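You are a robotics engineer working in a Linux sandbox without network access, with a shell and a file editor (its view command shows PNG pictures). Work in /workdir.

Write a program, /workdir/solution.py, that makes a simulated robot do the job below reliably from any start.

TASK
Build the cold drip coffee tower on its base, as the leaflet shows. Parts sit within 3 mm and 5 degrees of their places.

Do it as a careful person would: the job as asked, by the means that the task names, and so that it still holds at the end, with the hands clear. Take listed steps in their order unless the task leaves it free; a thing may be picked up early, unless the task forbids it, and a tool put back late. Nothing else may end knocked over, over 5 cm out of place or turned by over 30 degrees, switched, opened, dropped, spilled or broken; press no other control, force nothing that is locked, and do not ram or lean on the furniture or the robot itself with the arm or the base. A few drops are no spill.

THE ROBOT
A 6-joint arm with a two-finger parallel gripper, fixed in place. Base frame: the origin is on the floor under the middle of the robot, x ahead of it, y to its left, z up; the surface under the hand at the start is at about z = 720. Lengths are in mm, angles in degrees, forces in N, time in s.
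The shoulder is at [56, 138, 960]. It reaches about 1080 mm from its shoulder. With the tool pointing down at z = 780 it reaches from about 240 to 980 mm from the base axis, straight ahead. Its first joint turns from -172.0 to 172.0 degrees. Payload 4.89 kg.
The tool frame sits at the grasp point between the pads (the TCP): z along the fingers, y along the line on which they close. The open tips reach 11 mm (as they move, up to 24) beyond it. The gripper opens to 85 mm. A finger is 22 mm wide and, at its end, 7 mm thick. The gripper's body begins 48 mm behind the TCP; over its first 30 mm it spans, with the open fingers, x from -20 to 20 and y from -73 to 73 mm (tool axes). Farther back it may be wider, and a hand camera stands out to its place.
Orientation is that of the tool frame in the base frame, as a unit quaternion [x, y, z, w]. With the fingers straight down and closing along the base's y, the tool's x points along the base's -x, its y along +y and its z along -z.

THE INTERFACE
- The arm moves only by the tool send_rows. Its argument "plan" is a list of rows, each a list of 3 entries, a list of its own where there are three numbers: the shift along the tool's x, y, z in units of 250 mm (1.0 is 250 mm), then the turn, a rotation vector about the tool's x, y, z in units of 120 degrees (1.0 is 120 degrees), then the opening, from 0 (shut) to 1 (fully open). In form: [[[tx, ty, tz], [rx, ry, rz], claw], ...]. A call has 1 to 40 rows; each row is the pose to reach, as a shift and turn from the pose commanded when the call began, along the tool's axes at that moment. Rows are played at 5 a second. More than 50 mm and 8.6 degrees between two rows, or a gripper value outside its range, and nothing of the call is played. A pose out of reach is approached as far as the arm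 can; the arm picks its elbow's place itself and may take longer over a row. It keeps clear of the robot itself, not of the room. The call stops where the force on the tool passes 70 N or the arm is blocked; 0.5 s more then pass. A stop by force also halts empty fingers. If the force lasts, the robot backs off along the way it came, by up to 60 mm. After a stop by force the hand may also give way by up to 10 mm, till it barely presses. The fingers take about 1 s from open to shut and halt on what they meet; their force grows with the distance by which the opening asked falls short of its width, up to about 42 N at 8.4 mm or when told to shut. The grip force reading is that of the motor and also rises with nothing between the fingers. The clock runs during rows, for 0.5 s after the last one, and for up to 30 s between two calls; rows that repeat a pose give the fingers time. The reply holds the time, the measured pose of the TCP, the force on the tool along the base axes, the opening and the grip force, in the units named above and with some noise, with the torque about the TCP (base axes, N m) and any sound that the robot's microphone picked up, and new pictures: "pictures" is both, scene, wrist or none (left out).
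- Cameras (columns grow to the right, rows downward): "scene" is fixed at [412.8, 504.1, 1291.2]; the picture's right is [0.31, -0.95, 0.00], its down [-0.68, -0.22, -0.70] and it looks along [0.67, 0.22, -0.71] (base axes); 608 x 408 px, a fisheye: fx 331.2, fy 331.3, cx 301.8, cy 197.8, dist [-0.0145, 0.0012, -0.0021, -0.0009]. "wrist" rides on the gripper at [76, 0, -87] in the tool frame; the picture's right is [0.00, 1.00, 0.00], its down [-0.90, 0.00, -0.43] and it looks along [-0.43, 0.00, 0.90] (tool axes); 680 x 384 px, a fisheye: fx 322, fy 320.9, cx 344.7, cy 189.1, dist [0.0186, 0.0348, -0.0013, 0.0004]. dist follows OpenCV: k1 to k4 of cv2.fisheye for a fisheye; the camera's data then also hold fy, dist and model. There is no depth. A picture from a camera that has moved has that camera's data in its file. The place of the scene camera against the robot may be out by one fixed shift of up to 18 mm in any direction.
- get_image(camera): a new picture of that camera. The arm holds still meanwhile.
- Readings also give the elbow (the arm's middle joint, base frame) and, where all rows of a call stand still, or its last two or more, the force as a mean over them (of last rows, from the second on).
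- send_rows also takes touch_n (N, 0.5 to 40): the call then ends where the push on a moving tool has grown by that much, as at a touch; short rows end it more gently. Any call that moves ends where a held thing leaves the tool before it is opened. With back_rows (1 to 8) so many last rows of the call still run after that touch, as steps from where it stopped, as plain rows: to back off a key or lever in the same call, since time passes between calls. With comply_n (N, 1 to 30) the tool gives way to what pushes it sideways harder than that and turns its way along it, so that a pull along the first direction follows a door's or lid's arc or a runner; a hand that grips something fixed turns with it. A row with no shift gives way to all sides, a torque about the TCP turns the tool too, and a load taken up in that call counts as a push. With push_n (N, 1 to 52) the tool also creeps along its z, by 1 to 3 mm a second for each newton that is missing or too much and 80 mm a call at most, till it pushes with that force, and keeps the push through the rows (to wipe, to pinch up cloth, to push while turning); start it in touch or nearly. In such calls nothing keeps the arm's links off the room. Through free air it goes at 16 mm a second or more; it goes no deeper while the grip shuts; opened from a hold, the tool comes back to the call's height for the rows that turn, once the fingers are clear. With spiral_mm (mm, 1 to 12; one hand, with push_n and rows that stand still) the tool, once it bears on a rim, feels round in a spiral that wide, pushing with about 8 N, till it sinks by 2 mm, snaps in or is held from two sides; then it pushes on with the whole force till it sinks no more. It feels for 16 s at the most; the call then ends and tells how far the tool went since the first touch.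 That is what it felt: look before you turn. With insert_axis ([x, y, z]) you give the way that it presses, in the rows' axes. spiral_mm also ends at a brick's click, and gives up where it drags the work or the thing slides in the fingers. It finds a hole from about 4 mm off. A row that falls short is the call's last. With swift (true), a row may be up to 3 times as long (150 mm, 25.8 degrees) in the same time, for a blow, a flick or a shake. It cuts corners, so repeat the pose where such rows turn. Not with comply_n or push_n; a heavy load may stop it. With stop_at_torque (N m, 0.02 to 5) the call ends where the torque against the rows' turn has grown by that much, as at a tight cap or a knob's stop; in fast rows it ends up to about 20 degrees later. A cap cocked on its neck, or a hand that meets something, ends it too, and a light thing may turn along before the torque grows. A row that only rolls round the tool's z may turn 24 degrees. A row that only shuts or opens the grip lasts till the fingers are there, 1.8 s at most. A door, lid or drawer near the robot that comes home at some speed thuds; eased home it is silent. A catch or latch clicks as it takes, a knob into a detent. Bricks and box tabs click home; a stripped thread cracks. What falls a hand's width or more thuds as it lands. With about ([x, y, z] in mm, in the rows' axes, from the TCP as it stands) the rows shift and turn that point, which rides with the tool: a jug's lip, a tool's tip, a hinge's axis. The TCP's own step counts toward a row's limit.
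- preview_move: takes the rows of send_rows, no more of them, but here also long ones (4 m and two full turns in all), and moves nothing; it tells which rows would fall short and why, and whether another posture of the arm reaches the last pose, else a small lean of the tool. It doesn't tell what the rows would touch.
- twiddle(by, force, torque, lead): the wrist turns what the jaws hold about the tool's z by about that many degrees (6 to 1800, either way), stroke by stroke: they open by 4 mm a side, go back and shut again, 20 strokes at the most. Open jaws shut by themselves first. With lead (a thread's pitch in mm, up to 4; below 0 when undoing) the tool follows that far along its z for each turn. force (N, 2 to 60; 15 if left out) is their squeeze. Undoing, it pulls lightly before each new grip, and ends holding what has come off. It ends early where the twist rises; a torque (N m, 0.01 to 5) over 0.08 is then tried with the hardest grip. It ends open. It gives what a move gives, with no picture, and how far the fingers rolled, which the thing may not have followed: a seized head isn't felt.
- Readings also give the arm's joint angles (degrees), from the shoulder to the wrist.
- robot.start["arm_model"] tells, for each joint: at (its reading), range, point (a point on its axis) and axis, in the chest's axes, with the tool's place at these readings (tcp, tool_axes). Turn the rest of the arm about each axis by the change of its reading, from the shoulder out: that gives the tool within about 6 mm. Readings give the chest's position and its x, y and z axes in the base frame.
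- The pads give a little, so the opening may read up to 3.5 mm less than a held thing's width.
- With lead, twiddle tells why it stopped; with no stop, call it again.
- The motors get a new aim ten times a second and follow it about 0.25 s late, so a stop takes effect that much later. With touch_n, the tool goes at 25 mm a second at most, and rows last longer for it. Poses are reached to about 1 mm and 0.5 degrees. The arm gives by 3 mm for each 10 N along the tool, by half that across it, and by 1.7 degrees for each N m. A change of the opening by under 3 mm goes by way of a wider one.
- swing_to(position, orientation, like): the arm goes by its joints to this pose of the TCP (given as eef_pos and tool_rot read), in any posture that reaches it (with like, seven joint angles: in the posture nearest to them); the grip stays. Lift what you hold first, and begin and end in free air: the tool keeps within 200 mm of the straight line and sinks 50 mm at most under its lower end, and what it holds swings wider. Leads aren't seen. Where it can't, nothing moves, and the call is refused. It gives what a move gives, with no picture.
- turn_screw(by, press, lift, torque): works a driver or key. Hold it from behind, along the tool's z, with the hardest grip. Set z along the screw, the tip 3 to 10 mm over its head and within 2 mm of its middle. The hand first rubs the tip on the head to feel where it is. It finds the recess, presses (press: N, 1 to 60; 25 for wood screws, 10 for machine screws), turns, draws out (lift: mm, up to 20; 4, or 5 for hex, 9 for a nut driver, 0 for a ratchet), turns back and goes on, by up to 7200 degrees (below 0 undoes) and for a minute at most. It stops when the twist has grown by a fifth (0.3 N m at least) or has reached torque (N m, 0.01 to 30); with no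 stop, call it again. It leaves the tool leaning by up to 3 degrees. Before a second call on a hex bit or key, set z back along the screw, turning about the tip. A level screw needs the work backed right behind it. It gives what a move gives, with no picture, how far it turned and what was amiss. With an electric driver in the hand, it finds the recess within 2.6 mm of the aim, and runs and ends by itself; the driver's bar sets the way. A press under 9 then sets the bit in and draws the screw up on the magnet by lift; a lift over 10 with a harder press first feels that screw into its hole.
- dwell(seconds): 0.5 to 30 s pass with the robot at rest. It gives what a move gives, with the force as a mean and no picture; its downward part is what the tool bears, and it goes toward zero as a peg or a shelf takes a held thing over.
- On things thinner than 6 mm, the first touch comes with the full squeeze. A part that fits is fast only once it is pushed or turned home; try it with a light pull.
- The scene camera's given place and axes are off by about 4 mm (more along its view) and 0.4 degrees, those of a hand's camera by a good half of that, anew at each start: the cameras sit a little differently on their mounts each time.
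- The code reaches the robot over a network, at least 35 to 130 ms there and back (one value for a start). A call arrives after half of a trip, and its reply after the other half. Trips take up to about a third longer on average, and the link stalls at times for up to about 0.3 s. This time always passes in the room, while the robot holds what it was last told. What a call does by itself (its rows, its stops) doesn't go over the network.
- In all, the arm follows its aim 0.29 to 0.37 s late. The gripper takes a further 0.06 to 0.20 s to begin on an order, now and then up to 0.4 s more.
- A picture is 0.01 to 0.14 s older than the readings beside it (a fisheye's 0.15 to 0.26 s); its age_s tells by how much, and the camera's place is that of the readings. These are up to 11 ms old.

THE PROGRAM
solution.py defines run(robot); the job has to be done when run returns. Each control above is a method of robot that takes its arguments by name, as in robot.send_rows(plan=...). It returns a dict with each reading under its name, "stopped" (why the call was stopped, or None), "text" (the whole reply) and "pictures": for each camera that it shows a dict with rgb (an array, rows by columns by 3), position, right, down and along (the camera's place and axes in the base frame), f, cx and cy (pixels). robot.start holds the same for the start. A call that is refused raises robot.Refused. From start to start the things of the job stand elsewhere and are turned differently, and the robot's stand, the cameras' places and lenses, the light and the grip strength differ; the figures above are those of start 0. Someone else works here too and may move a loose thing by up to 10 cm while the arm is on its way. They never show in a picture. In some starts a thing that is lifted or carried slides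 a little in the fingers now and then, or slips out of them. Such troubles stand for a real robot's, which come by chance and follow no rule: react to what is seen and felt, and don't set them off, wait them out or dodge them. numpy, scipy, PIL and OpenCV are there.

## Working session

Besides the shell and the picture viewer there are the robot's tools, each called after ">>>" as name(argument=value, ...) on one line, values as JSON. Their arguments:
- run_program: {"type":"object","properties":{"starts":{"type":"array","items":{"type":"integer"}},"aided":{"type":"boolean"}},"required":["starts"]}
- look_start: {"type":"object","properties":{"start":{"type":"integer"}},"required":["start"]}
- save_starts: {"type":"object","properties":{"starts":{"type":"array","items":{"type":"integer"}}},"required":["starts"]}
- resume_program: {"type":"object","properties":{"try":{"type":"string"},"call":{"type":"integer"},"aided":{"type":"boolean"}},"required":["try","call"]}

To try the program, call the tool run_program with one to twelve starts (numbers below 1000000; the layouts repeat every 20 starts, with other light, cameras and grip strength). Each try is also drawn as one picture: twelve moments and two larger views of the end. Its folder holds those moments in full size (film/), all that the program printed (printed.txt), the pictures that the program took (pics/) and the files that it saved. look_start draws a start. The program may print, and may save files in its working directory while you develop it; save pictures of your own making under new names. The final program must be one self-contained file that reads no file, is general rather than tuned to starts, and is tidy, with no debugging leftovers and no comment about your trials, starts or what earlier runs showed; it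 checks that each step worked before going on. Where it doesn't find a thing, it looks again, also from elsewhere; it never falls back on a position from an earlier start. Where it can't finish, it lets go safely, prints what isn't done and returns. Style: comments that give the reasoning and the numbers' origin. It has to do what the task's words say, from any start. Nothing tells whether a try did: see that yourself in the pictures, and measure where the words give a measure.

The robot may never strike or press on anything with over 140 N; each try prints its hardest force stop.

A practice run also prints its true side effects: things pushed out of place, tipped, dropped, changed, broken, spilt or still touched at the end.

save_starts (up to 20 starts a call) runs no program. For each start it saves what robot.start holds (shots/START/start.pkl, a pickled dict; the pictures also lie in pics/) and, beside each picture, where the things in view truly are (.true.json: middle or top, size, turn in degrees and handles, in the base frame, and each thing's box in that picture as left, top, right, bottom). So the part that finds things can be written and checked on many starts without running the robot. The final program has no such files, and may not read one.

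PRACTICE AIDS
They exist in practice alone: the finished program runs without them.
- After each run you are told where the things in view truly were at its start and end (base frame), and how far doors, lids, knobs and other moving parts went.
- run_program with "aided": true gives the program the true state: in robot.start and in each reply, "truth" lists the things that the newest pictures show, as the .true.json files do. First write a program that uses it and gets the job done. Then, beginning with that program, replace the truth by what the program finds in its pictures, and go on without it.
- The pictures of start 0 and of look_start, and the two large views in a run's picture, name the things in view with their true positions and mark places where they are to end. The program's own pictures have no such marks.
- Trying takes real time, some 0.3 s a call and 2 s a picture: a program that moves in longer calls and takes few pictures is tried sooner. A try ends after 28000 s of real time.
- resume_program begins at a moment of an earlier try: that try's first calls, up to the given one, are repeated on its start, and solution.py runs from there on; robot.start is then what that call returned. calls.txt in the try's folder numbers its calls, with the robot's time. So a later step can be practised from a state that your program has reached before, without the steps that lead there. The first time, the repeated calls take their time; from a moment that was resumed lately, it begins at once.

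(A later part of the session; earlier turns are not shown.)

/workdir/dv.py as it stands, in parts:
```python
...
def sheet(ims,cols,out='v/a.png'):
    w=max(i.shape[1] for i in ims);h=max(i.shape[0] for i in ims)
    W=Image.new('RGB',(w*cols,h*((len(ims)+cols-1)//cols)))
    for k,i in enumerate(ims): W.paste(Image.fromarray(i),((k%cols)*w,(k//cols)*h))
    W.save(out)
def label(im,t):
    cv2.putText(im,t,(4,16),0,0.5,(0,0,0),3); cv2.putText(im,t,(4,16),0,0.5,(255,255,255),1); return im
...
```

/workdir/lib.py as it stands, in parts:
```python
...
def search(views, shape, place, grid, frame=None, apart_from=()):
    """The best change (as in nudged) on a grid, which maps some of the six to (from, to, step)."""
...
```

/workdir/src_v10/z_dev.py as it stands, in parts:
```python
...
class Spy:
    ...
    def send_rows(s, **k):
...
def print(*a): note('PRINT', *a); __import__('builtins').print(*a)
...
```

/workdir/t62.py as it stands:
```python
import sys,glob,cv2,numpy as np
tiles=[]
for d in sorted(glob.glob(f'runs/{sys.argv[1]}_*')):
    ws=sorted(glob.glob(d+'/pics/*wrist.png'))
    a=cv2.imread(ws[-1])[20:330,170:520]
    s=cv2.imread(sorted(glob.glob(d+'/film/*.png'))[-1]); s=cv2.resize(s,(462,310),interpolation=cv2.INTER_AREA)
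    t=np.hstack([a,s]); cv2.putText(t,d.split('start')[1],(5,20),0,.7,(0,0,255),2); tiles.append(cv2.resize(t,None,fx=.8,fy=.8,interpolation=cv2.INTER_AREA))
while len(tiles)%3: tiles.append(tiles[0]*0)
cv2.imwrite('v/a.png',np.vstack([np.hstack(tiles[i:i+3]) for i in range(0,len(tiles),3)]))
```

```bash
cd /workdir && cmp solution.py final_d.py && echo same && python3 t62.py 031 && ls runs | tail -15
```

```text
same
029_start142
029_start228
030_start148
031_start236
031_start237
031_start238
031_start239
031_start240
031_start241
031_start242
031_start243
031_start244
031_start245
031_start246
031_start248
```

View /workdir/v/a.png

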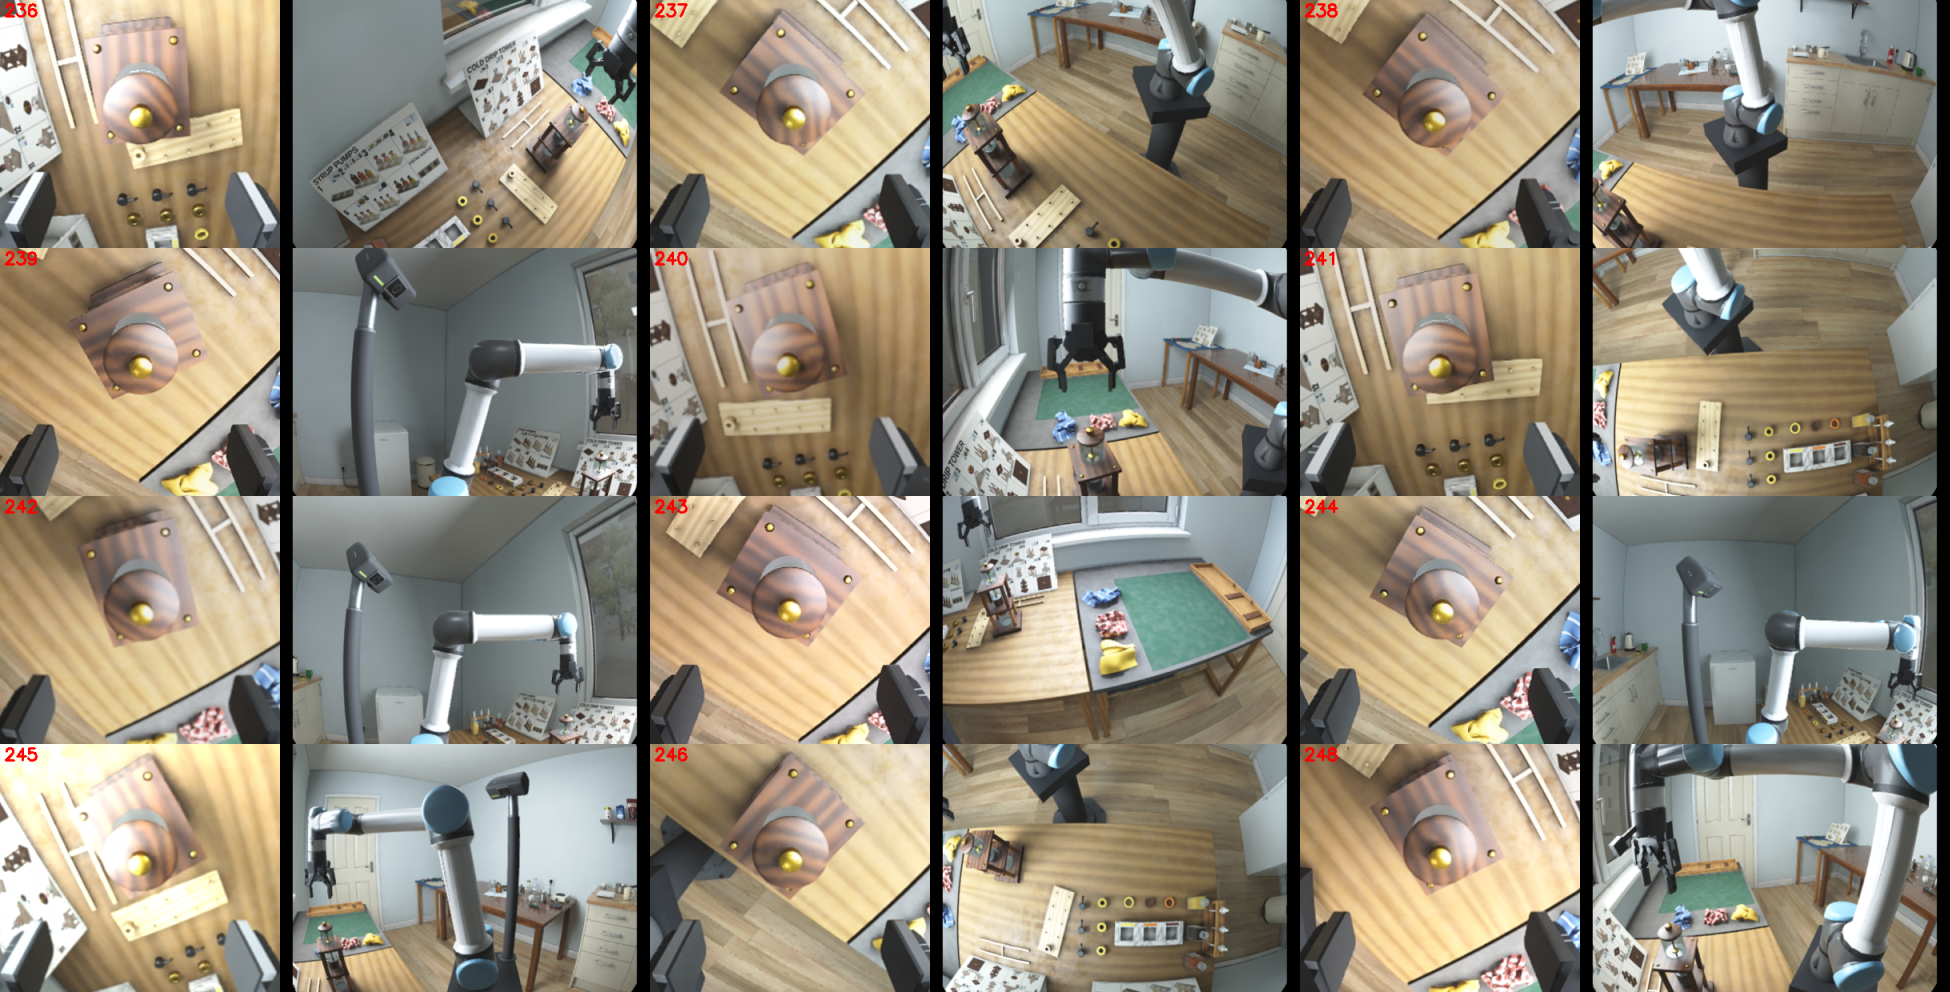

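```bash
cd /workdir && for s in 242 243 240; do echo == $s; cat runs/031_start$s/printed.txt; ls runs/031_start$s; ls runs/031_start$s/pics | tail -12 | tr '\n' ' '; done; grep -n "met something" solution.py; cat t55.py; cat t63.py
```

```text
== 242
deck: the fingers met something; trying again
dark post: it slipped out of the fingers; trying again
The tower is built.
calls.txt
film
film.png
pics
printed.txt
solution.py
702_wrist.json 702_wrist.png 704_wrist.json 704_wrist.png 711_wrist.json 711_wrist.png 714_wrist.json 714_wrist.png 723_wrist.json 723_wrist.png 726_wrist.json 726_wrist.png == 243
deck: the fingers met something; trying again
The tower is built.
calls.txt
film
film.png
pics
printed.txt
solution.py
621_wrist.json 621_wrist.png 628_wrist.json 628_wrist.png 629_wrist.json 629_wrist.png 632_wrist.json 632_wrist.png 642_wrist.json 642_wrist.png 645_wrist.json 645_wrist.png == 240
valve: it is not where it was; trying again
The tower is built.
calls.txt
film
film.png
pics
printed.txt
solution.py
567_wrist.json 567_wrist.png 569_wrist.json 569_wrist.png 576_wrist.json 576_wrist.png 579_wrist.json 579_wrist.png 590_wrist.json 590_wrist.png 593_wrist.json 593_wrist.png 1101:            raise (Lost if self.knocks == 1 else Stuck)('the arm met something unforeseen')
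1502:            raise Lost('the fingers met something')
from dv import *
d=sys.argv[1]; ims=[]
for n in sys.argv[2:]:
    ims.append(label(np.array(Image.open(f'{d}/pics/{int(n):03d}_wrist.png').convert('RGB')),n))
sheet(ims,2)
import sys,glob,json,re,pickle,numpy as np
from lib import *
d=sys.argv[1]; st=pickle.load(open(f'shots/{int(d.split("start")[1])%20}/start.pkl','rb'))
given=inverse(reading_pose(st))@picture_pose(st['pictures']['wrist'])
lo,hi=int(sys.argv[2]),int(sys.argv[3])
for f in sorted(glob.glob(d+'/pics/*_wrist.json')):
    n=int(re.search(r'(\d+)_wrist',f)[1])
    if lo<=n<=hi:
        t=picture_pose(json.load(open(f)))@inverse(given); print(n,t[:3,3].round(1),round(heading(t[:3,1])-90),round(angle_between(t[:3,2],-UP),1))
```

```bash
cd /workdir && sed -n 1485,1530p solution.py; grep -n "def " solution.py | sed -n 60,140p; cat lg.sh; for s in 242 243; do grep -n -i "touch\|stop" runs/031_start$s/calls.txt | head -3; done; head -5 runs/031_start242/calls.txt
```

```text
                continue
            # Look again from just above it: that is more exact, and it may have been moved.
            above = part.hull()[:, 2].max() + 14 - apply(plan.tool, (0, 0, tip_reach(plan.opening)))[2]
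            self.arm.opening = plan.opening
            self.go(shifted(part.pose @ relative, above * UP), step=30)
            views.append(self.look())
            if self.measure(part, views[1:], least=LIKELY) and self.measure(part, views):
                self.go(shifted(part.pose @ relative, above * UP))
                return plan._replace(tool=part.pose @ relative)
            self.go(hover)
        raise Lost('it is not seen clearly')

    def take(self, part, seat):
        self.latest, self.origin = part, part.pose
        _, tool, width, opening = self.approach(part, seat)
        if self.arm.feel(tool) and self.arm.tool[2, 3] > tool[2, 3] + 2:
            self.rise(HOVER)
            raise Lost('the fingers met something')
        at = self.arm.tool
        self.arm.grip(0)
        if not width - 5 < self.arm.width < width + 2:
            self.arm.grip(opening)
            self.rise(HOVER)
            raise Lost('the fingers did not close on it')
        # The pads centre the part between them, and a deck's hole centres it on the finger too.
        miss = (inverse(at) @ tool)[:3, 3] * (part.shape is not DECK, 0, 1)
        self.held, self.hold, self.width, self.origin = part, pose(miss) @ inverse(tool) @ part.pose, width, part.pose
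        self.rise(HOVER)

    # ---- placing

    def check_hold(self):
        """Look how the part sits in the fingers, where it may have slid; gives the view."""
        view, part = self.look(), self.held
        pads = view.tool @ pose((0, 0, tip_reach(self.width) - GRIPS[part.shape].bite))
        wide = part.shape is DECK
        score, place = follow([view], part, view.tool @ self.hold, pads,
                              (0.5, 0.4 + wide, 0.3, 0.3, 0.5, wide), (1.5, 0.4 + wide, 4, 0.5 + 2 * wide, 4, 2 * wide),
                              {0: (-6, 6, 1), 2: (-6, 14, 1), 4: (-16, 16, 2)})
        if score >= LIKELY:
            self.hold = inverse(view.tool) @ place
        return view

    def viewpoints(self, goal, seat):
        """The best pose from which the camera sees the seat past the part in the hand, and the
        best one well away from that."""
444:    def share(self, colour, z):
451:    def marked(self, shape, place):
457:    def matches(self, shape, rest, yaws, count):
494:def nudged(place, change, frame):
499:def edge_pixels(view, pixels, normals, reach):
513:def sightings(views, shape, place, reach, apart_from):
525:def misfit(found, place):
531:def settle(misfits, x, reach, worth):
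542:def refine(views, shape, place, spread, frame=None, start=None, apart_from=()):
549:    def fitted(x):
561:def agreement(views, shape, place, apart_from=(), moves=None, expected=0):
579:def search(views, shape, place, grid, frame=None, apart_from=()):
589:def follow(views, thing, place, frame, small, large, grid):
601:def calibrate(camera, views, things):
603:    def places(x):
608:    def alone(view, thing):
635:def hand_spheres(width):
649:    def __init__(self, robot):
656:    def tool(self):
660:    def width(self):
663:    def plane(self, tool):
668:    def links(self, tool, spare=0):
688:    def room(self, tools, width, things, table, load=None, spare=0):
708:    def stance(self, tool):
715:    def path(self, poses, step):
718:        def unfold(stances):
735:    def rows(self, poses):
744:    def reaches(self, poses):
750:    def send(self, poses, **options):
755:    def play(self, poses):
765:    def move(self, *poses, step=48):
780:    def error(self):
785:    def feel(self, goal, force=3, step=4):
790:        def at(share):
800:    def grip(self, opening):
804:    def picture(self):
828:def standing(place, lean=25):
832:def plumb(place):
837:def centred(shape, place):
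842:def lying(shape, circles, levels):
850:def flat(shape):
854:def rests(shape, table):
867:def turns(shape, rest):
876:def footing(shape, place):
884:def fit_fallen(views, shape, place, apart_from):
899:def around(part, reach):
925:def lying_tools(part, width, along, yaw, pitch, aside=0, depth=12):
939:def grips(part, table):
961:def flat_grips(part):
978:    def __init__(self, supports, point):
983:    def pose(self):
991:    def tools(self, hold):
996:    def touched(self):
1005:    def __init__(self, shape, place):
1008:    def tools(self, hold):
1011:    def touched(self):
1019:    def __init__(self, shape, place):
1024:    def tools(self, hold):
1061:    def __init__(self, robot):
1070:    def things(self, *apart_from):
1075:    def room(self, tools):
1079:    def raised(self, tool, level):
1086:    def check_grip(self):
1094:    def go(self, *poses, step=48):
1105:    def travel(self, goal):
1107:        def reached(way):  # the arm may stand just outside the reach that its model allows
1126:    def rise(self, height):
1131:    def back_off(self):
1139:    def look(self):
1144:    def look_from(self, tool):
1150:    def look_down(self, thing, height, yaws):
1158:    def survey(self, turned):
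1168:    def candidates(self, chart, shape, ways=None, apart_from=()):
1194:    def floats(self, shape, place, apart_from):
1202:    def taken(self, shape, place, apart_from=()):
1217:    def take_stock(self):
1246:    def focus(self, views):
1249:        def sharpness(error):
1257:    def find_kit(self, views):
1285:    def find_loose(self, views):
1298:    def calibrate(self, views):
#!/bin/sh
# lg.sh run_dir [pattern]
grep -E "${2:-.}" runs/$1/log.txt | sed -E 's/ +/ /g; s/\[ /[/g; s/ \]/]/g; s/([0-9])\.([] ,])/\1\2/g; s/-0([] ,])/0\1/g; s/ tilt 0$//' | cut -c1-${3:-170}
1 0.1 s preview_move
2 2.3 s send_rows
3 3.2 s send_rows
4 3.4 s preview_move
5 5.9 s send_rows
```

```bash
cd /workdir && python3 t63.py runs/031_start243 580 650
```

```text
581 [585.8 450.7 852.4] 30 45.5
589 [604.  461.3 919.2] 30 0.4
592 [608.8 464.1 917.6] 30 6.0
594 [609.9 465.1 839.4] 30 6.0
601 [ 694.8  338.3 1141.3] 15 0.4
606 [ 644.8  252.6 1118.2] 15 0.3
612 [ 644.8  252.8 1103.7] 15 0.2
616 [ 646.7  251.6 1104.2] -95 0.1
619 [789.2  41.9 863.7] 0 0.3
621 [789.4  41.5 785.6] 0 0.4
628 [ 662.5  331.6 1093.5] 15 0.1
629 [ 662.4  331.6 1093.6] 15 0.1
632 [ 644.9  252.1 1070.2] 15 0.1
642 [ 646.9  251.7 1133.5] 15 0.6
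645 [ 646.5  251.1 1133.2] -95 0.2
```

```bash
cd /workdir && python3 t55.py runs/031_start243 612 616 628 642; python3 t63.py runs/031_start243 150 520 | awk '$4<830' ; echo; python3 t63.py runs/031_start242 150 620 | awk '$4<830'
```

```text
249 [747.3 403.3 776.4] -45 0.1
280 [749.4 404.3 775.8] -45 0.2
308 [551.5 135.4 826.4] 0 0.2
341 [429.  409.6 796.7] 0 0.1
361 [ 644.3  249.9 1009.1] 15 0.9
364 [ 645.5  250.1 1009.2] -95 0.4
386 [ 709.8  251.4 1025.1] 15 0.1
390 [ 710.   249.4 1024.7] -95 0.1
414 [ 631.7  313.7 1023.5] 15 0.5
417 [ 629.8  314.5 1023.8] -235 0.3
439 [ 582.9  251.4 1026.2] 15 0.3
442 [ 582.5  248.  1025.6] -95 0.2
464 [ 659.2  188.5 1024.9] 0 0.6
467 [ 658.9  189.4 1025. ] -250 0.1
472 [857.9 293.6 774.8] -45 0.2
479 [ 623.5  164.2 1016.2] -39 0.4
489 [ 667.9  278.1 1048.6] -39 0.3
492 [ 646.   251.8 1048.2] 69 0.3
497 [689.3 101.3 821.5] -15 0.3
504 [ 614.4  362.3 1057.7] 15 0.1
508 [ 644.6  253.1 1033.7] 15 0.4
514 [ 645.   251.2 1092.1] 15 0.4
517 [ 646.1  251.4 1092.2] -95 0.2

329 [639.2 510.9 776. ] -45 0.2
360 [641.1 510.5 776.3] -45 0.2
387 [294.2 207.3 827.1] -60 8.1
418 [582.8 202.5 797.6] 0 0.0
443 [ 532.4  341.4 1012.4] 15 0.9
446 [ 533.7  341.  1011.9] -235 0.1
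471 [ 592.3  315.1 1025.9] 15 0.5
474 [ 592.8  312.1 1026. ] -235 0.3
497 [ 546.   405.7 1022.5] 30 0.4
500 [ 545.7  405.6 1024.7] -80 0.2
525 [ 475.3  369.1 1025.4] 30 0.2
528 [ 474.3  369.  1025.8] -80 0.0
566 [ 515.7  279.7 1025.2] 15 0.3
570 [ 520.4  278.5 1024.9] -235 0.1
577 [747.8 400.2 776.2] -45 0.2
584 [ 476.9  274.5 1015.5] -63 0.2
595 [ 561.   356.7 1049.1] -63 0.1
599 [ 533.8  342.6 1048.7] 47 0.3
604 [767.5 224.9 822.1] 0 0.3
612 [ 595.4  241.3 1061.1] 15 0.3
615 [ 531.6  341.7 1038.7] 15 0.4
```

View /workdir/v/a.png

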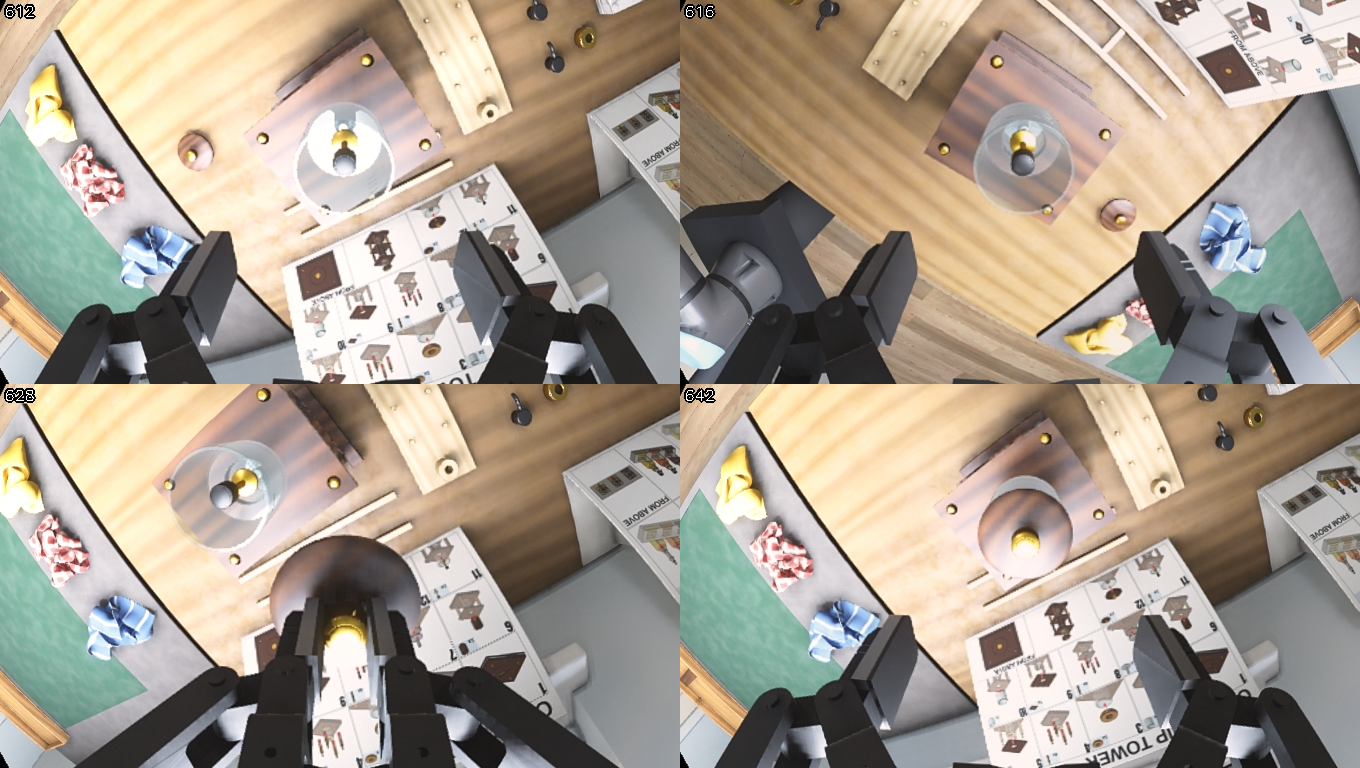

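```bash
cd /workdir && python3 - <<'E'
from dv import *
ims=[]
for d,n in (('243',249),('243',280),('242',329),('242',360)):
    ims.append(label(np.array(Image.open(f'runs/031_start{d}/pics/{n:03d}_wrist.png').convert('RGB')),f'{d} {n}'))
sheet(ims,2)
E
sed -n 245,256p runs/031_start243/calls.txt; sed -n 278,286p runs/031_start243/calls.txt; sed -n 327,334p runs/031_start242/calls.txt; sed -n 358,365p runs/031_start242/calls.txt; sed -n 780,827p solution.py; sed -n 899,924p solution.py;  sed -n 939,960p solution.py; sed -n 1455,1486p solution.py
```

```text
245 455.0 s send_rows
246 455.8 s send_rows
247 456.8 s send_rows
248 459.2 s send_rows
249 460.6 s send_rows
250 462.6 s send_rows
251 463.3 s preview_move
252 466.3 s send_rows
253 467.2 s send_rows
254 468.0 s send_rows
255 468.4 s preview_move
256 470.0 s send_rows
278 502.6 s send_rows
279 503.4 s send_rows
280 503.7 s preview_move
281 505.6 s send_rows
282 506.4 s send_rows
283 507.2 s send_rows
284 508.1 s send_rows
285 509.3 s send_rows
286 511.4 s send_rows
327 571.8 s preview_move
328 575.2 s send_rows
329 576.1 s send_rows
330 576.7 s preview_move
331 578.2 s send_rows
332 579.2 s send_rows
333 580.1 s send_rows
334 581.0 s send_rows
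358 621.4 s send_rows
359 622.8 s send_rows
360 624.9 s send_rows
361 625.8 s send_rows
362 627.7 s send_rows
363 628.7 s send_rows
364 630.2 s send_rows
365 631.5 s send_rows
    def error(self):
        """How far the tool is from its aim; a degree counts as 2 mm."""
        miss = inverse(self.aim) @ self.tool
        return max(np.linalg.norm(miss[:3, 3]), 2 * np.linalg.norm(rotvec(miss)))

    def feel(self, goal, force=3, step=4):
        """Go toward the goal in short steps; True if something stopped the tool on the way."""
        start, way = self.aim, inverse(self.aim) @ goal
        length = np.linalg.norm(way[:3, 3])

        def at(share):
            return start @ pose(way[:3, 3] * share, spin(rotvec(way) * share))

        count = min(int(length / step) + 1, 40)
        if self.send([at((k + 1) / count) for k in range(count)], touch_n=force):
            return False
        # After a touch the commanded pose lies on the line, as far along as the tool got.
        self.aim = at((inverse(start) @ self.tool)[:3, 3] @ way[:3, 3] / length ** 2)
        return True

    def grip(self, opening):
        self.opening = opening
        self.send([self.aim] * 2)

    def picture(self):
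        """A picture with the arm at rest: it is older than the readings that go with it."""
        for _ in range(3):
            before = self.tool
            self.send([self.aim], pictures='wrist')
            if np.linalg.norm(self.tool[:3, 3] - before[:3, 3]) < 1:
                break
        return self.reply


# ---------------------------------------------------------------- how things rest

POSTS = (PALE_POST, DARK_POST)
PEGGED = (*POSTS, VALVE)  # these stand on a pin or in a hole, where they may lean
DISCS = (CORK, LID)  # these are too flat to lie on their sides, but may land on their tops
# The two circles (height on the axis, radius) that a part rests on when it has fallen over.
LIES_ON = {VALVE: ((26, 9.8), (74, 7.3)), SPREADER: ((3, 21.8), (39, 4.8)),
           PALE_POST: ((0, 8.3), (88, 8.3)), DARK_POST: ((0, 8.3), (100, 8.3)),
           GLASS: ((0, 28.5), (66, 28.5)), CHAMBER: ((14, 26), (76, 26)), RESERVOIR: ((13, 31), (74, 31)),
           CORK: ((14.7, 29.3), (14.7, 11)), LID: ((28.5, 6), (28.5, 0))}
# These are top-heavy on a spout or a knob, and may come to lean on that and their shoulder.
LEANS_ON = {CHAMBER: [((0, 16.4), (14, 26))], RESERVOIR: [((0, 16.4), (12.5, 31))], LID: [((10.1, 32), (26.5, 9))]}


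def around(part, reach):
    """A window of the worktop round a part."""
    x, y = part.middle()[:2]
    return x - reach, y - reach, x + reach, y + reach


# ---------------------------------------------------------------- grips and seats

# width: what the pads close on. tip: height of the fingertips on the standing part.
# bite: how far above the fingertips the hold's middle lies.
Grip = namedtuple('Grip', 'width tip bite')
GRIPS = {GLASS: Grip(56.6, 38, 14), CORK: Grip(58.6, 5.5, 5), CHAMBER: Grip(51.6, 48, 14),
         SPREADER: Grip(9.4, 22, 9), RESERVOIR: Grip(62, 46, 14), LID: Grip(18, 14.5, 7),
         VALVE: Grip(14.5, 61.5, 7), PALE_POST: Grip(17, 62, 13), DARK_POST: Grip(17, 72, 14),
         # A deck is wider than the hand opens: one finger goes into its middle hole, where its
         # corners bear 13.5 from the centre, and the other onto a long side, 52.5 from it.
         DECK: Grip(39, -4, 9)}
LYING_GRIPS = GRIPS | {LID: Grip(64, 6.2, 2)}  # by its brim, since its knob is underneath
# Where along its axis a lying part may be taken, nearest to its balance first.
ACROSS = {GLASS: (33, 12, 54), CHAMBER: (44, 25, 65), RESERVOIR: (43, 24, 63),
          PALE_POST: (50, 65, 35, 78, 20, 8), DARK_POST: (50, 65, 35, 78, 20, 92, 8)}
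YAWS = np.arange(0, 360, 15)
OVER_TABLE = 1  # the fingertips' height when they take what lies flat
HOVER = 105  # from this far above a grip, the camera has the part in the middle of its picture


def grips(part, table):
    """Ways to take a part that is to be set upright, best first: each a width, and poses of
    the tool that hold the part alike."""
    width, tip, bite = (GRIPS if standing(part.pose) else LYING_GRIPS)[part.shape]
    if not standing(part.pose):
        # The fingers lean toward the part's foot, so the hand leans as far to stand it up.
        # A yaw of 0 shows the camera the part's side, the other one only its top.
        for yaw, pitch in (0, 45), (0, 35), (0, 62), (180, -45), (180, -35):
            yield width, lying_tools(part, width, tip + bite, yaw, pitch)
        return
    tip = max(tip, table + OVER_TABLE - part.pose[2, 3])
    holds = [(width, [0], YAWS)]  # with the offsets of the hold's middle from the part's
    if part.shape is DECK:  # by a long side, or else by an end, which is 10 mm farther out
        holds = [(width, (33, -33), (0, 180)), (width + 10, (38, -38), (90, 270))]
    for (width, offsets, yaws), pitch in product(holds, (0, -8, 8, -16, 16, -26, 26, -38, 38)):
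        lean = np.radians(abs(pitch))
        height = tip + bite * np.cos(lean) + 11 * np.sin(lean)  # 11: half a finger
        for offset in offsets:
            tool = pose((0, offset, height), down(0, pitch)) @ pose((0, 0, bite - tip_reach(width)))
            yield width, [part.pose @ pose(rotation=turn('z', yaw)) @ tool for yaw in yaws]


                    best = Plan(gap, tool, width, opening)
            if best.room >= 5:
                break
        return best

    def find_again(self, part, views):
        """Whether a part is still there, or as near as someone may have moved it."""
        stands = standing(part.pose)
        if stands and (part in self.racked() or part.pose[2, 3] > self.table + RAIL_TOP + 1):
            return self.measure(part, views)
        if stands or part.shape is VALVE:
            ways = [rest for rest in rests(part.shape, self.table) if standing(rest) == stands]
            return self.spot(part, views, 125, ways)
        return self.measure(part, views, LIKELY)  # one view can't tell how a fallen part lies, only confirm it

    def approach(self, part, seat):
        """Bring the open fingers just above the part; gives the plan to grip it by."""
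        for _ in range(5):
            plan = self.plan(part, seat)
            if plan.tool is None:
                raise Hemmed('the hand has no room to take it there')
            relative = inverse(part.pose) @ plan.tool
            hover, self.arm.opening = shifted(plan.tool, HOVER * UP), 85  # open fingers hide least
            if self.room([hover]) < min(plan.room, 10):
                self.arm.grip(plan.opening)
            self.travel(hover)
            views = [self.look()]
            if not self.find_again(part, views):
                raise Lost('it is not where it was')
            if np.abs(apply(part.pose @ relative, (0, 0, -60)) - apply(plan.tool, (0, 0, -60))).max() > 5:
                continue
            # Look again from just above it: that is more exact, and it may have been moved.
```

View /workdir/v/a.png

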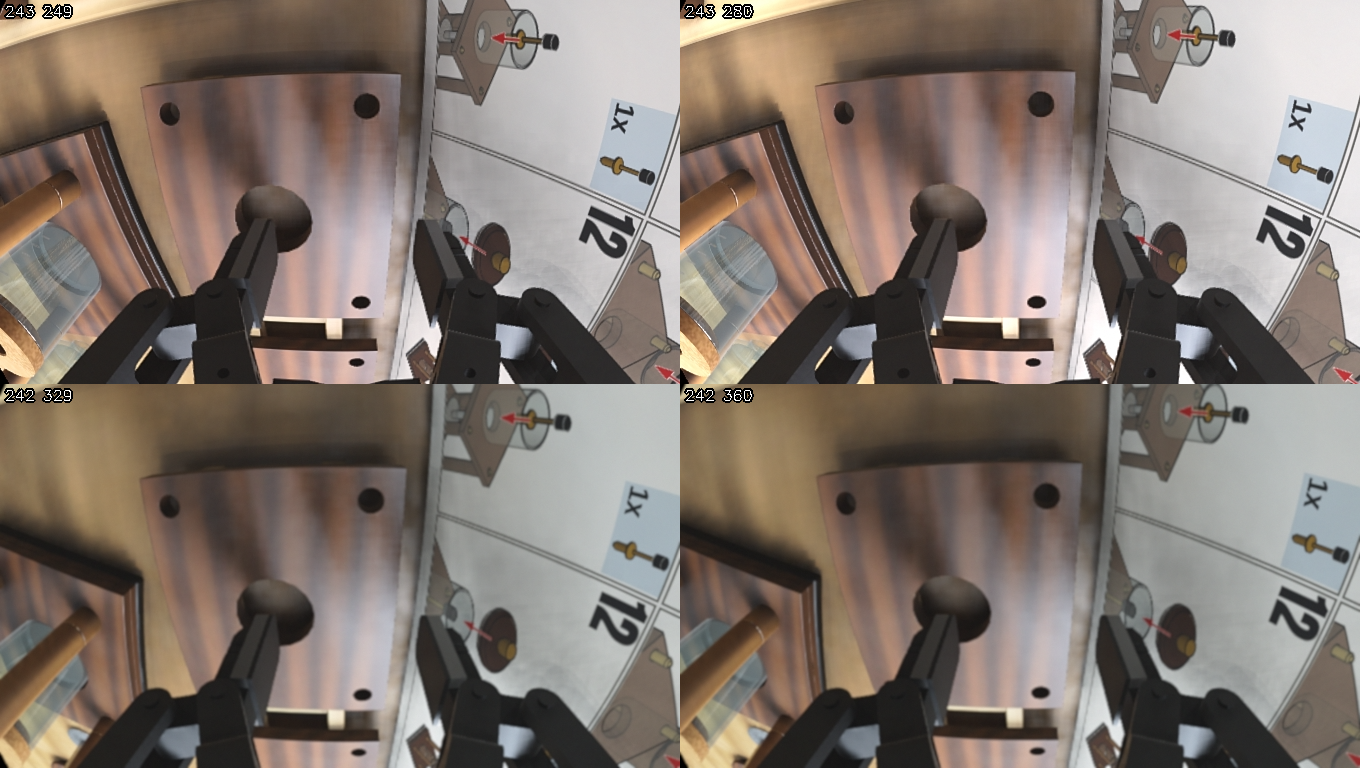

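```bash
cd /workdir && python3 - <<'E'
for d,ps in (('243',(249,280)),('242',(329,360))):
    L=[l.split() for l in open(f'runs/031_start{d}/calls.txt')]
    k=0
    for l in L:
        if l[3]!='preview_move': k+=1
        if any(p-1<=k<=p+4 for p in ps): print(d,k,' '.join(l))
E
ls runs/031_start243/pics | grep -E "^2[4-8].*png" | tr '\n' ' '; sed -n 735,779p solution.py; sed -n 1432,1458p solution.py; cat build.sh; cat src/z_dev.py | head -80
```

```text
243 248 307 542.2 s send_rows
243 249 308 544.2 s send_rows
243 250 309 545.1 s send_rows
243 250 310 545.5 s preview_move
243 251 311 549.2 s send_rows
243 252 312 550.0 s send_rows
243 252 313 550.2 s preview_move
243 253 314 551.7 s send_rows
243 279 344 600.5 s send_rows
243 280 345 602.3 s send_rows
243 281 346 604.4 s send_rows
243 282 347 605.2 s send_rows
243 282 348 605.3 s preview_move
243 283 349 609.9 s send_rows
243 284 350 610.8 s send_rows
243 284 351 611.0 s preview_move
242 328 395 679.3 s send_rows
242 329 396 680.2 s send_rows
242 330 397 681.7 s send_rows
242 331 398 683.3 s send_rows
242 332 399 685.2 s send_rows
242 333 400 687.3 s send_rows
242 359 431 737.6 s send_rows
242 359 432 737.9 s preview_move
242 360 433 741.6 s send_rows
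242 361 434 742.6 s send_rows
242 362 435 744.7 s send_rows
242 363 436 745.6 s send_rows
242 364 437 746.9 s send_rows
240_wrist.png 243_wrist.png 247_wrist.png 249_wrist.png 256_wrist.png 259_wrist.png 263_wrist.png 267_wrist.png 270_wrist.png 274_wrist.png 278_wrist.png 280_wrist.png 289_wrist.png     def rows(self, poses):
        rows, last = [], np.zeros(3)
        for change in inverse(self.aim) @ poses:
            vector = rotvec(change)
            # Past half a turn, the rotation vector has to go on the way it came.
            last = min(vector, vector - 360 * unit(vector), key=lambda v: np.linalg.norm(v - last))
            rows.append([(change[:3, 3] / 250).tolist(), (last / 120).tolist(), min(self.opening / 85, 1.0)])
        return rows

    def reaches(self, poses):
        """Whether the robot itself finds the way through these poses within its reach."""
        way = self.path([self.aim, *poses], 48)
        rows = self.rows(way[::-(len(way) // 40 + 1)][::-1])
        return 'every row is in reach' in self.robot.preview_move(plan=rows)['text']

    def send(self, poses, **options):
        self.reply = self.robot.send_rows(plan=self.rows(poses), **options)
        self.aim = self.tool if self.reply['stopped'] else poses[-1]
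        return not self.reply['stopped']

    def play(self, poses):
        """Send poses in calls of 40 rows and less than half a turn; False if one was stopped."""
        while poses:
            turned = [np.linalg.norm(rotvec(inverse(self.aim) @ p)) > 160 for p in poses[:40]]
            count = turned.index(True) if any(turned) else len(turned)
            if not self.send(poses[:count]):
                return False
            poses = poses[count:]
        return True

    def move(self, *poses, step=48):
        """Go through these poses. False if the arm was stopped or the last one isn't reached."""
        for _ in range(3):
            if not self.play(self.path([self.aim, *poses], step)):
                return False
            if self.error() > 2.5:
                self.send([self.aim])  # it may not have come to rest yet
            if self.error() < 3:
                # Each move lands up to 1 mm off at random, so a small miss is only partly believed.
                miss = inverse(self.aim) @ self.tool
                self.aim = self.aim @ pose(miss[:3, 3] / 2, spin(rotvec(miss) / 3))
                return True
            self.aim, poses = self.tool, poses[-1:]
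        return False

            for heights in (0, HOVER), np.arange(0, HOVER + FINE, FINE):  # the ends alone rule most out
                way = [shifted(tool, height * UP) for height in heights]
                gap = self.arm.room(way, width, self.things(*apart_from), self.table, spare=5)
                if gap <= best[0] + 1:
                    break
            else:
                best = gap, tool
            if gap >= 12:
                break
        return best

    def plan(self, part, seat):
        """The first way to take a part that has 5 mm of room both there and at its seat, or
        else the one that has most."""
        best = Plan(0, None, None, None)
        ways = grips(part, self.table) if standing(seat.pose) else flat_grips(part)
        for (width, tools), spare in product(ways, (16, 8)):
            opening = min(width + spare, 85)
            gap, tool = self.best_of(tools, opening, [part])
            if gap > best.room + 0.5:
                goals = seat.tools(inverse(tool) @ part.pose)
                gap = min(gap, self.best_of(goals, width + 7, [part, *seat.touched()])[0])
                if gap > best.room + 0.5:
                    best = Plan(gap, tool, width, opening)
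            if best.room >= 5:
                break
        return best
#!/bin/sh
# dev: with logging; final: DEV lines stripped
cd /workdir
cat src/[a-y]_*.py | grep -v '# DEV$' > lib.py
if [ "$1" = final ]; then cp lib.py solution.py; else cat src/[a-z]_*.py > solution.py; fi
python3 -m py_compile solution.py


# ---- development only
import pickle, time, traceback
np.set_printoptions(suppress=True, precision=1, linewidth=250)
STATE = {'n': 0, 'calls': 0, 'robot': None, 't': 0, 'truth': []}
def fmt(a):
    if isinstance(a, (float, np.floating)): return f'{a:.2f}'
    return str(a)
def note(*a):
    with open('log.txt', 'a') as f: f.write(f"[{STATE['calls']} v{STATE['n']}] " + ' '.join(map(fmt, a)) + '\n')
def ypr(tool):
    yaw = heading(tool[:3, 1]) - 90
    return np.array([wrap(yaw), rotvec(down(yaw).T @ tool[:3, :3])[1]])
def delta(a, b, frame):
    m = inverse(frame) @ b @ inverse(a) @ frame
    return np.r_[m[:3, 3], rotvec(m)]
def true_of(self, thing, place):
    key = {'base': 'tower base', 'deck': 'holed deck', 'reservoir': 'water reservoir', 'valve': 'drip valve', 'lid': 'walnut lid', 'rack': 'peg board'}.get(thing.shape.name, thing.shape.name)
    c = apply(place, thing.shape.middle())
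    T = [t for t in STATE['truth'] if t['name'] == key]
    if not T: return ''
    t = min(T, key=lambda t: np.linalg.norm(c - t['centre']))
    return f"ERR {c - t['centre']} tilt {t['tilt']}"
def truth_now(thing):
    key = {'base': 'tower base', 'deck': 'holed deck', 'reservoir': 'water reservoir', 'valve': 'drip valve', 'lid': 'walnut lid'}.get(thing.shape.name, thing.shape.name)
    b = STATE['builder']; others = [t.middle() for t in b.things(thing) if t.shape is thing.shape]
    return 'TRUE ' + ' '.join(f"{t['centre']} tilt {t['tilt']} yaw {t['yaw']}" for t in STATE['seen'] if t['name'] == key and all(np.linalg.norm(o - t['centre']) > 8 for o in others))[:110]
def keep(view, thing, place, tag):
    with open('fits.pkl', 'ab') as f: pickle.dump((view.n, thing.shape.name, place, tag), f)
def note_follow(views, thing, place, frame, fits, kept, moved):
    STATE['follow'] = f"k{kept:.2f} m{moved:.2f}" + (f" {delta(place, fits[1], frame)}" if moved > kept + 0.04 else '')
    if moved > kept + 0.04: note('  follow', thing.shape.name, STATE['follow'], 'kept', delta(place, fits[0], frame))
def note_fit(self, views, thing, place, score):
    note(' fit', thing.shape.name, len(views), score, 'moved', place[:3, 3] - thing.pose[:3, 3], rotvec(place @ inverse(thing.pose)), true_of(self, thing, place))
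    keep(views[-1], thing, place, 'fit')
def save_view(self, view, reply):
    STATE['n'] += 1; view.n = STATE['n']
    if reply.get('truth') is not None:
        STATE['truth'] = reply['truth']; STATE['builder'] = self
        STATE['seen'] = reply['truth'] + [t for t in STATE.get('seen', []) if all(t['name'] != u['name'] or np.linalg.norm(np.subtract(t['centre'], u['centre'])) > 3 for u in reply['truth'])]
    r = dict(reply); p = dict(r['pictures']['wrist']); p['rgb'] = cv2.imencode('.png', p['rgb'])[1]; r['pictures'] = {'wrist': p}
    r['error'] = self.camera.error; r['things'] = [(t.shape.name, t.pose) for t in self.things()]; r['call'] = STATE['calls']
    r['held'] = None if self.held is None else (self.held.shape.name, self.hold)
    pickle.dump(r, open(f"v{STATE['n']:03d}.pkl", 'wb'))
    return view
class Spy:
    def __init__(s, robot): s.r = robot; s.start = robot.start; s.Refused = robot.Refused
    def send_rows(s, **k):
        b = STATE.get('builder'); drop = STATE.get('drop')
        if drop is not None and b.held is not None and STATE['takes'] > STATE['skip'] and len(k['plan']) > 2 and 'touch_n' not in k:
            if drop < len(k['plan']):
                rows = k['plan'][:drop + 2]
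                for row in rows[drop:]: row[2] = min((b.width + 14) / 85, 1)
                s.r.send_rows(plan=rows); STATE['calls'] += 2; STATE['drop'] = None; STATE['seen'] = []
                r = s.r.send_rows(plan=[[[0, 0, 0], [0, 0, 0], rows[-1][2]]] * 2)
                note('INJECT', b.held.shape.name, np.array(r['eef_pos']), r['width']); r['stopped'] = 'test drop'
                return r
            STATE['drop'] -= len(k['plan'])
        r = s.r.send_rows(**k); STATE['calls'] += 1
        if r['stopped'] and 'as much as was asked' not in r['stopped']: note('STOP', r['stopped'])
        if 'sound' in r['text'] or 'heard' in r['text'] or 'thud' in r['text'] or 'click' in r['text']: note('SOUND', [l for l in r['text'].split('\n') if 'sound' in l or 'heard' in l or 'thud' in l or 'click' in l])
        with open('moves.pkl', 'ab') as f: pickle.dump((k, {a: b for a, b in r.items() if a not in ('pictures', 'truth')}), f)
        return r
    def preview_move(s, **k):
        r = s.r.preview_move(**k); STATE['calls'] += 1
        if 'every row is in reach' not in r['text']: note('PREVIEW', r['text'][:300].replace('\n', ' | '))
        return r
    def __getattr__(s, n): return getattr(s.r, n)
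SHAPES = {v.name: v for v in list(globals().values()) if isinstance(v, Shape)}
RESUME = None
INJECT = None
#INJECT
#RESUME
real_fit = Builder.fit
def dev_fit(self, shape, seat):
    k = STATE['step'] = STATE.get('step', -1) + 1
    if RESUME and k < RESUME['step']: return self.built[k + 1]
    st = dict(step=k, call=STATE['calls'], table=self.table, error=self.camera.error, aim=self.arm.aim, opening=self.arm.opening, start=STATE['start'],
              **{n: [(t.shape.name, t.pose) for t in getattr(self, n)] for n in ('fixtures', 'loose', 'built')})
```

```bash
cd /workdir && cat runs/031_start243/pics/249_wrist.json | head -c 600; echo; python3 - <<'E'
for d,lo,hi in (('243',296,352),('242',388,445)):
    L=[l.split() for l in open(f'runs/031_start{d}/calls.txt')]
    k=0;t=0;o=[]
    for l in L:
        if l[3]!='preview_move': k+=1
        if lo<=int(l[0])<=hi: o.append(f"{l[0]}/{k}:{'P' if l[3][0]=='p' else round(float(l[1])-t,1)}")
        t=float(l[1])
    print(d,' '.join(o))
E
```

```text
{"position": [692.7, 457.1, 862.3], "right": [0.7089, 0.7054, -0.001], "down": [0.6367, -0.6393, 0.4311], "along": [0.3035, -0.3062, -0.9022], "f": 322.0, "cx": 344.7, "cy": 189.1, "fy": 320.9, "dist": [0.0186, 0.0348, -0.0013, 0.0004], "model": "fisheye", "age_s": 0.197}
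243 296/239:0.9 297/239:P 298/240:4.6 299/241:0.9 300/241:P 301/242:4.3 302/243:0.8 303/244:1.6 304/245:0.8 305/246:1.0 306/247:2.3 307/248:1.4 308/249:2.0 309/250:0.9 310/250:P 311/251:3.7 312/252:0.8 313/252:P 314/253:1.5 315/254:0.8 316/255:1.1 317/256:2.7 318/257:0.8 319/258:1.6 320/259:1.2 321/260:1.8 322/261:2.1 323/262:0.8 324/262:P 325/263:4.8 326/264:0.8 327/264:P 328/265:5.3 329/266:0.8 330/267:2.0 331/268:0.8 332/269:1.2 333/270:3.4 334/271:1.5 335/272:2.0 336/272:P 337/273:4.3 338/274:0.8 339/274:P 340/275:1.7 341/276:0.8 342/277:1.2 343/278:2.0 344/279:1.5 345/280:1.8 346/281:2.1 347/282:0.8 348/282:P 349/283:4.6 350/284:0.9 351/284:P 352/285:4.7
242 388/321:1.6 389/322:0.9 390/323:1.2 391/324:2.7 392/325:0.9 393/326:1.9 394/327:0.9 395/328:1.7 396/329:0.9 397/330:1.5 398/331:1.6 399/332:1.9 400/333:2.1 401/334:1.0 402/334:P 403/335:4.8 404/336:0.9 405/336:P 406/337:3.7 407/338:1.0 408/339:2.1 409/340:0.9 410/341:1.3 411/342:3.5 412/343:1.8 413/344:2.1 414/344:P 415/345:3.6 416/346:0.9 417/347:1.0 418/347:P 419/348:1.7 420/349:1.0 421/350:1.1 422/351:0.9 423/352:1.2 424/353:2.2 425/354:1.3 426/355:2.0 427/356:1.9 428/357:0.9 429/357:P 430/358:4.8 431/359:1.0 432/359:P 433/360:3.7 434/361:1.0 435/362:2.1 436/363:0.9 437/364:1.3 438/365:3.6 439/366:1.7 440/367:2.2 441/367:P 442/368:1.7 443/369:1.0 444/369:P 445/370:1.7
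```

```bash
cd /workdir && python3 - <<'E'
import glob,re
for d,p in (('243',249),('242',329)):
    L=[l.split() for l in open(f'runs/031_start{d}/calls.txt')]
    P=sorted(int(re.search(r'(\d+)_wrist',f)[1]) for f in glob.glob(f'runs/031_start{d}/pics/*_wrist.png'))
    print(d,len(L),P[-1],P[:12])
    t=0;o=[]
    for l in L:
        if int(l[0])<16 or p-14<=int(l[0])<=p+38: o.append(f"{l[0]}:{'P' if l[3][0]=='p' else round(float(l[1])-t,1)}")
        t=float(l[1])
    print(d,' '.join(o))
E
```

```text
243 597 645 [0, 3, 7, 12, 15, 19, 23, 26, 30, 35, 39, 42]
243 1:P 2:4.4 3:0.9 4:P 5:2.6 6:1.0 7:P 8:2.4 9:0.8 10:0.9 11:P 12:2.8 13:0.9 14:P 15:2.4 235:P 236:4.7 237:0.8 238:P 239:4.6 240:0.9 241:P 242:5.9 243:1.8 244:0.8 245:2.6 246:0.8 247:1.0 248:2.4 249:1.4 250:2.0 251:P 252:3.0 253:0.9 254:0.8 255:P 256:1.6 257:0.8 258:0.9 259:1.1 260:2.4 261:1.3 262:1.8 263:1.7 264:0.8 265:P 266:4.6 267:0.9 268:P 269:3.2 270:0.9 271:1.7 272:0.8 273:1.0 274:2.7 275:1.4 276:2.1 277:P 278:1.9 279:0.8 280:P 281:1.9 282:0.8 283:0.8 284:0.9 285:1.2 286:2.1 287:0.8
242 676 726 [0, 3, 8, 11, 15, 19, 22, 27, 31, 37, 41, 44]
242 1:P 2:2.2 3:0.9 4:P 5:2.5 6:1.0 7:0.9 8:P 9:2.5 10:1.0 11:P 12:2.9 13:0.9 14:P 15:2.6 315:4.7 316:1.0 317:P 318:5.9 319:2.3 320:1.0 321:2.6 322:1.0 323:1.1 324:2.2 325:1.6 326:2.2 327:P 328:3.4 329:0.9 330:P 331:1.5 332:1.0 333:0.9 334:0.9 335:1.3 336:2.6 337:1.3 338:2.0 339:1.7 340:0.9 341:P 342:4.7 343:1.0 344:P 345:4.8 346:1.0 347:1.8 348:1.0 349:1.2 350:2.7 351:1.8 352:2.1 353:P 354:3.6 355:0.9 356:P 357:1.7 358:0.9 359:1.4 360:2.1 361:0.9 362:1.9 363:1.0 364:1.5 365:1.3 366:2.0 367:1.5
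```

```bash
cd /workdir && python3 - <<'E'
import glob,re
for d,p in (('243',249),('242',329)):
    L=[l.split() for l in open(f'runs/031_start{d}/calls.txt')]
    t=0;o=[]
    for l in L:
        if p-42<=int(l[0])<=p+2: o.append(f"{l[0]}:{'P' if l[3][0]=='p' else round(float(l[1])-t,1)}")
        t=float(l[1])
    print(d,' '.join(o))
E
```

```text
243 207:1.9 208:1.8 209:0.8 210:P 211:4.6 212:0.9 213:P 214:6.4 215:0.9 216:2.7 217:0.8 218:1.0 219:2.3 220:2.0 221:1.7 222:P 223:2.5 224:0.9 225:P 226:4.6 227:0.9 228:P 229:4.7 230:0.8 231:P 232:5.9 233:3.4 234:0.9 235:P 236:4.7 237:0.8 238:P 239:4.6 240:0.9 241:P 242:5.9 243:1.8 244:0.8 245:2.6 246:0.8 247:1.0 248:2.4 249:1.4 250:2.0 251:P
242 287:1.0 288:P 289:5.9 290:1.8 291:0.9 292:2.9 293:1.1 294:1.1 295:2.4 296:2.2 297:1.5 298:P 299:2.1 300:1.0 301:P 302:4.8 303:0.9 304:P 305:4.7 306:1.0 307:P 308:5.9 309:3.6 310:0.9 311:P 312:4.8 313:0.9 314:P 315:4.7 316:1.0 317:P 318:5.9 319:2.3 320:1.0 321:2.6 322:1.0 323:1.1 324:2.2 325:1.6 326:2.2 327:P 328:3.4 329:0.9 330:P 331:1.5
```

```bash
cd /workdir && cat > solution.py <<'E'
def run(robot):
    print(robot.start['text'][:900])
    w = robot.start['width'] / 85
    r = robot.send_rows(plan=[[[0, 0, 0], [0, 0, 0], w]] * 3, pictures='wrist')
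    print(r['eef_pos'], r['contact_force'], r['torque'], r['width'])
    for k in range(4):
        r = robot.send_rows(plan=[[[0, 0, 1 / 250], [0, 0, 0], w]] * 4)
        print(r['eef_pos'], r['contact_force'], r['torque'], r['width'])
E
```

```text
(no output)
```

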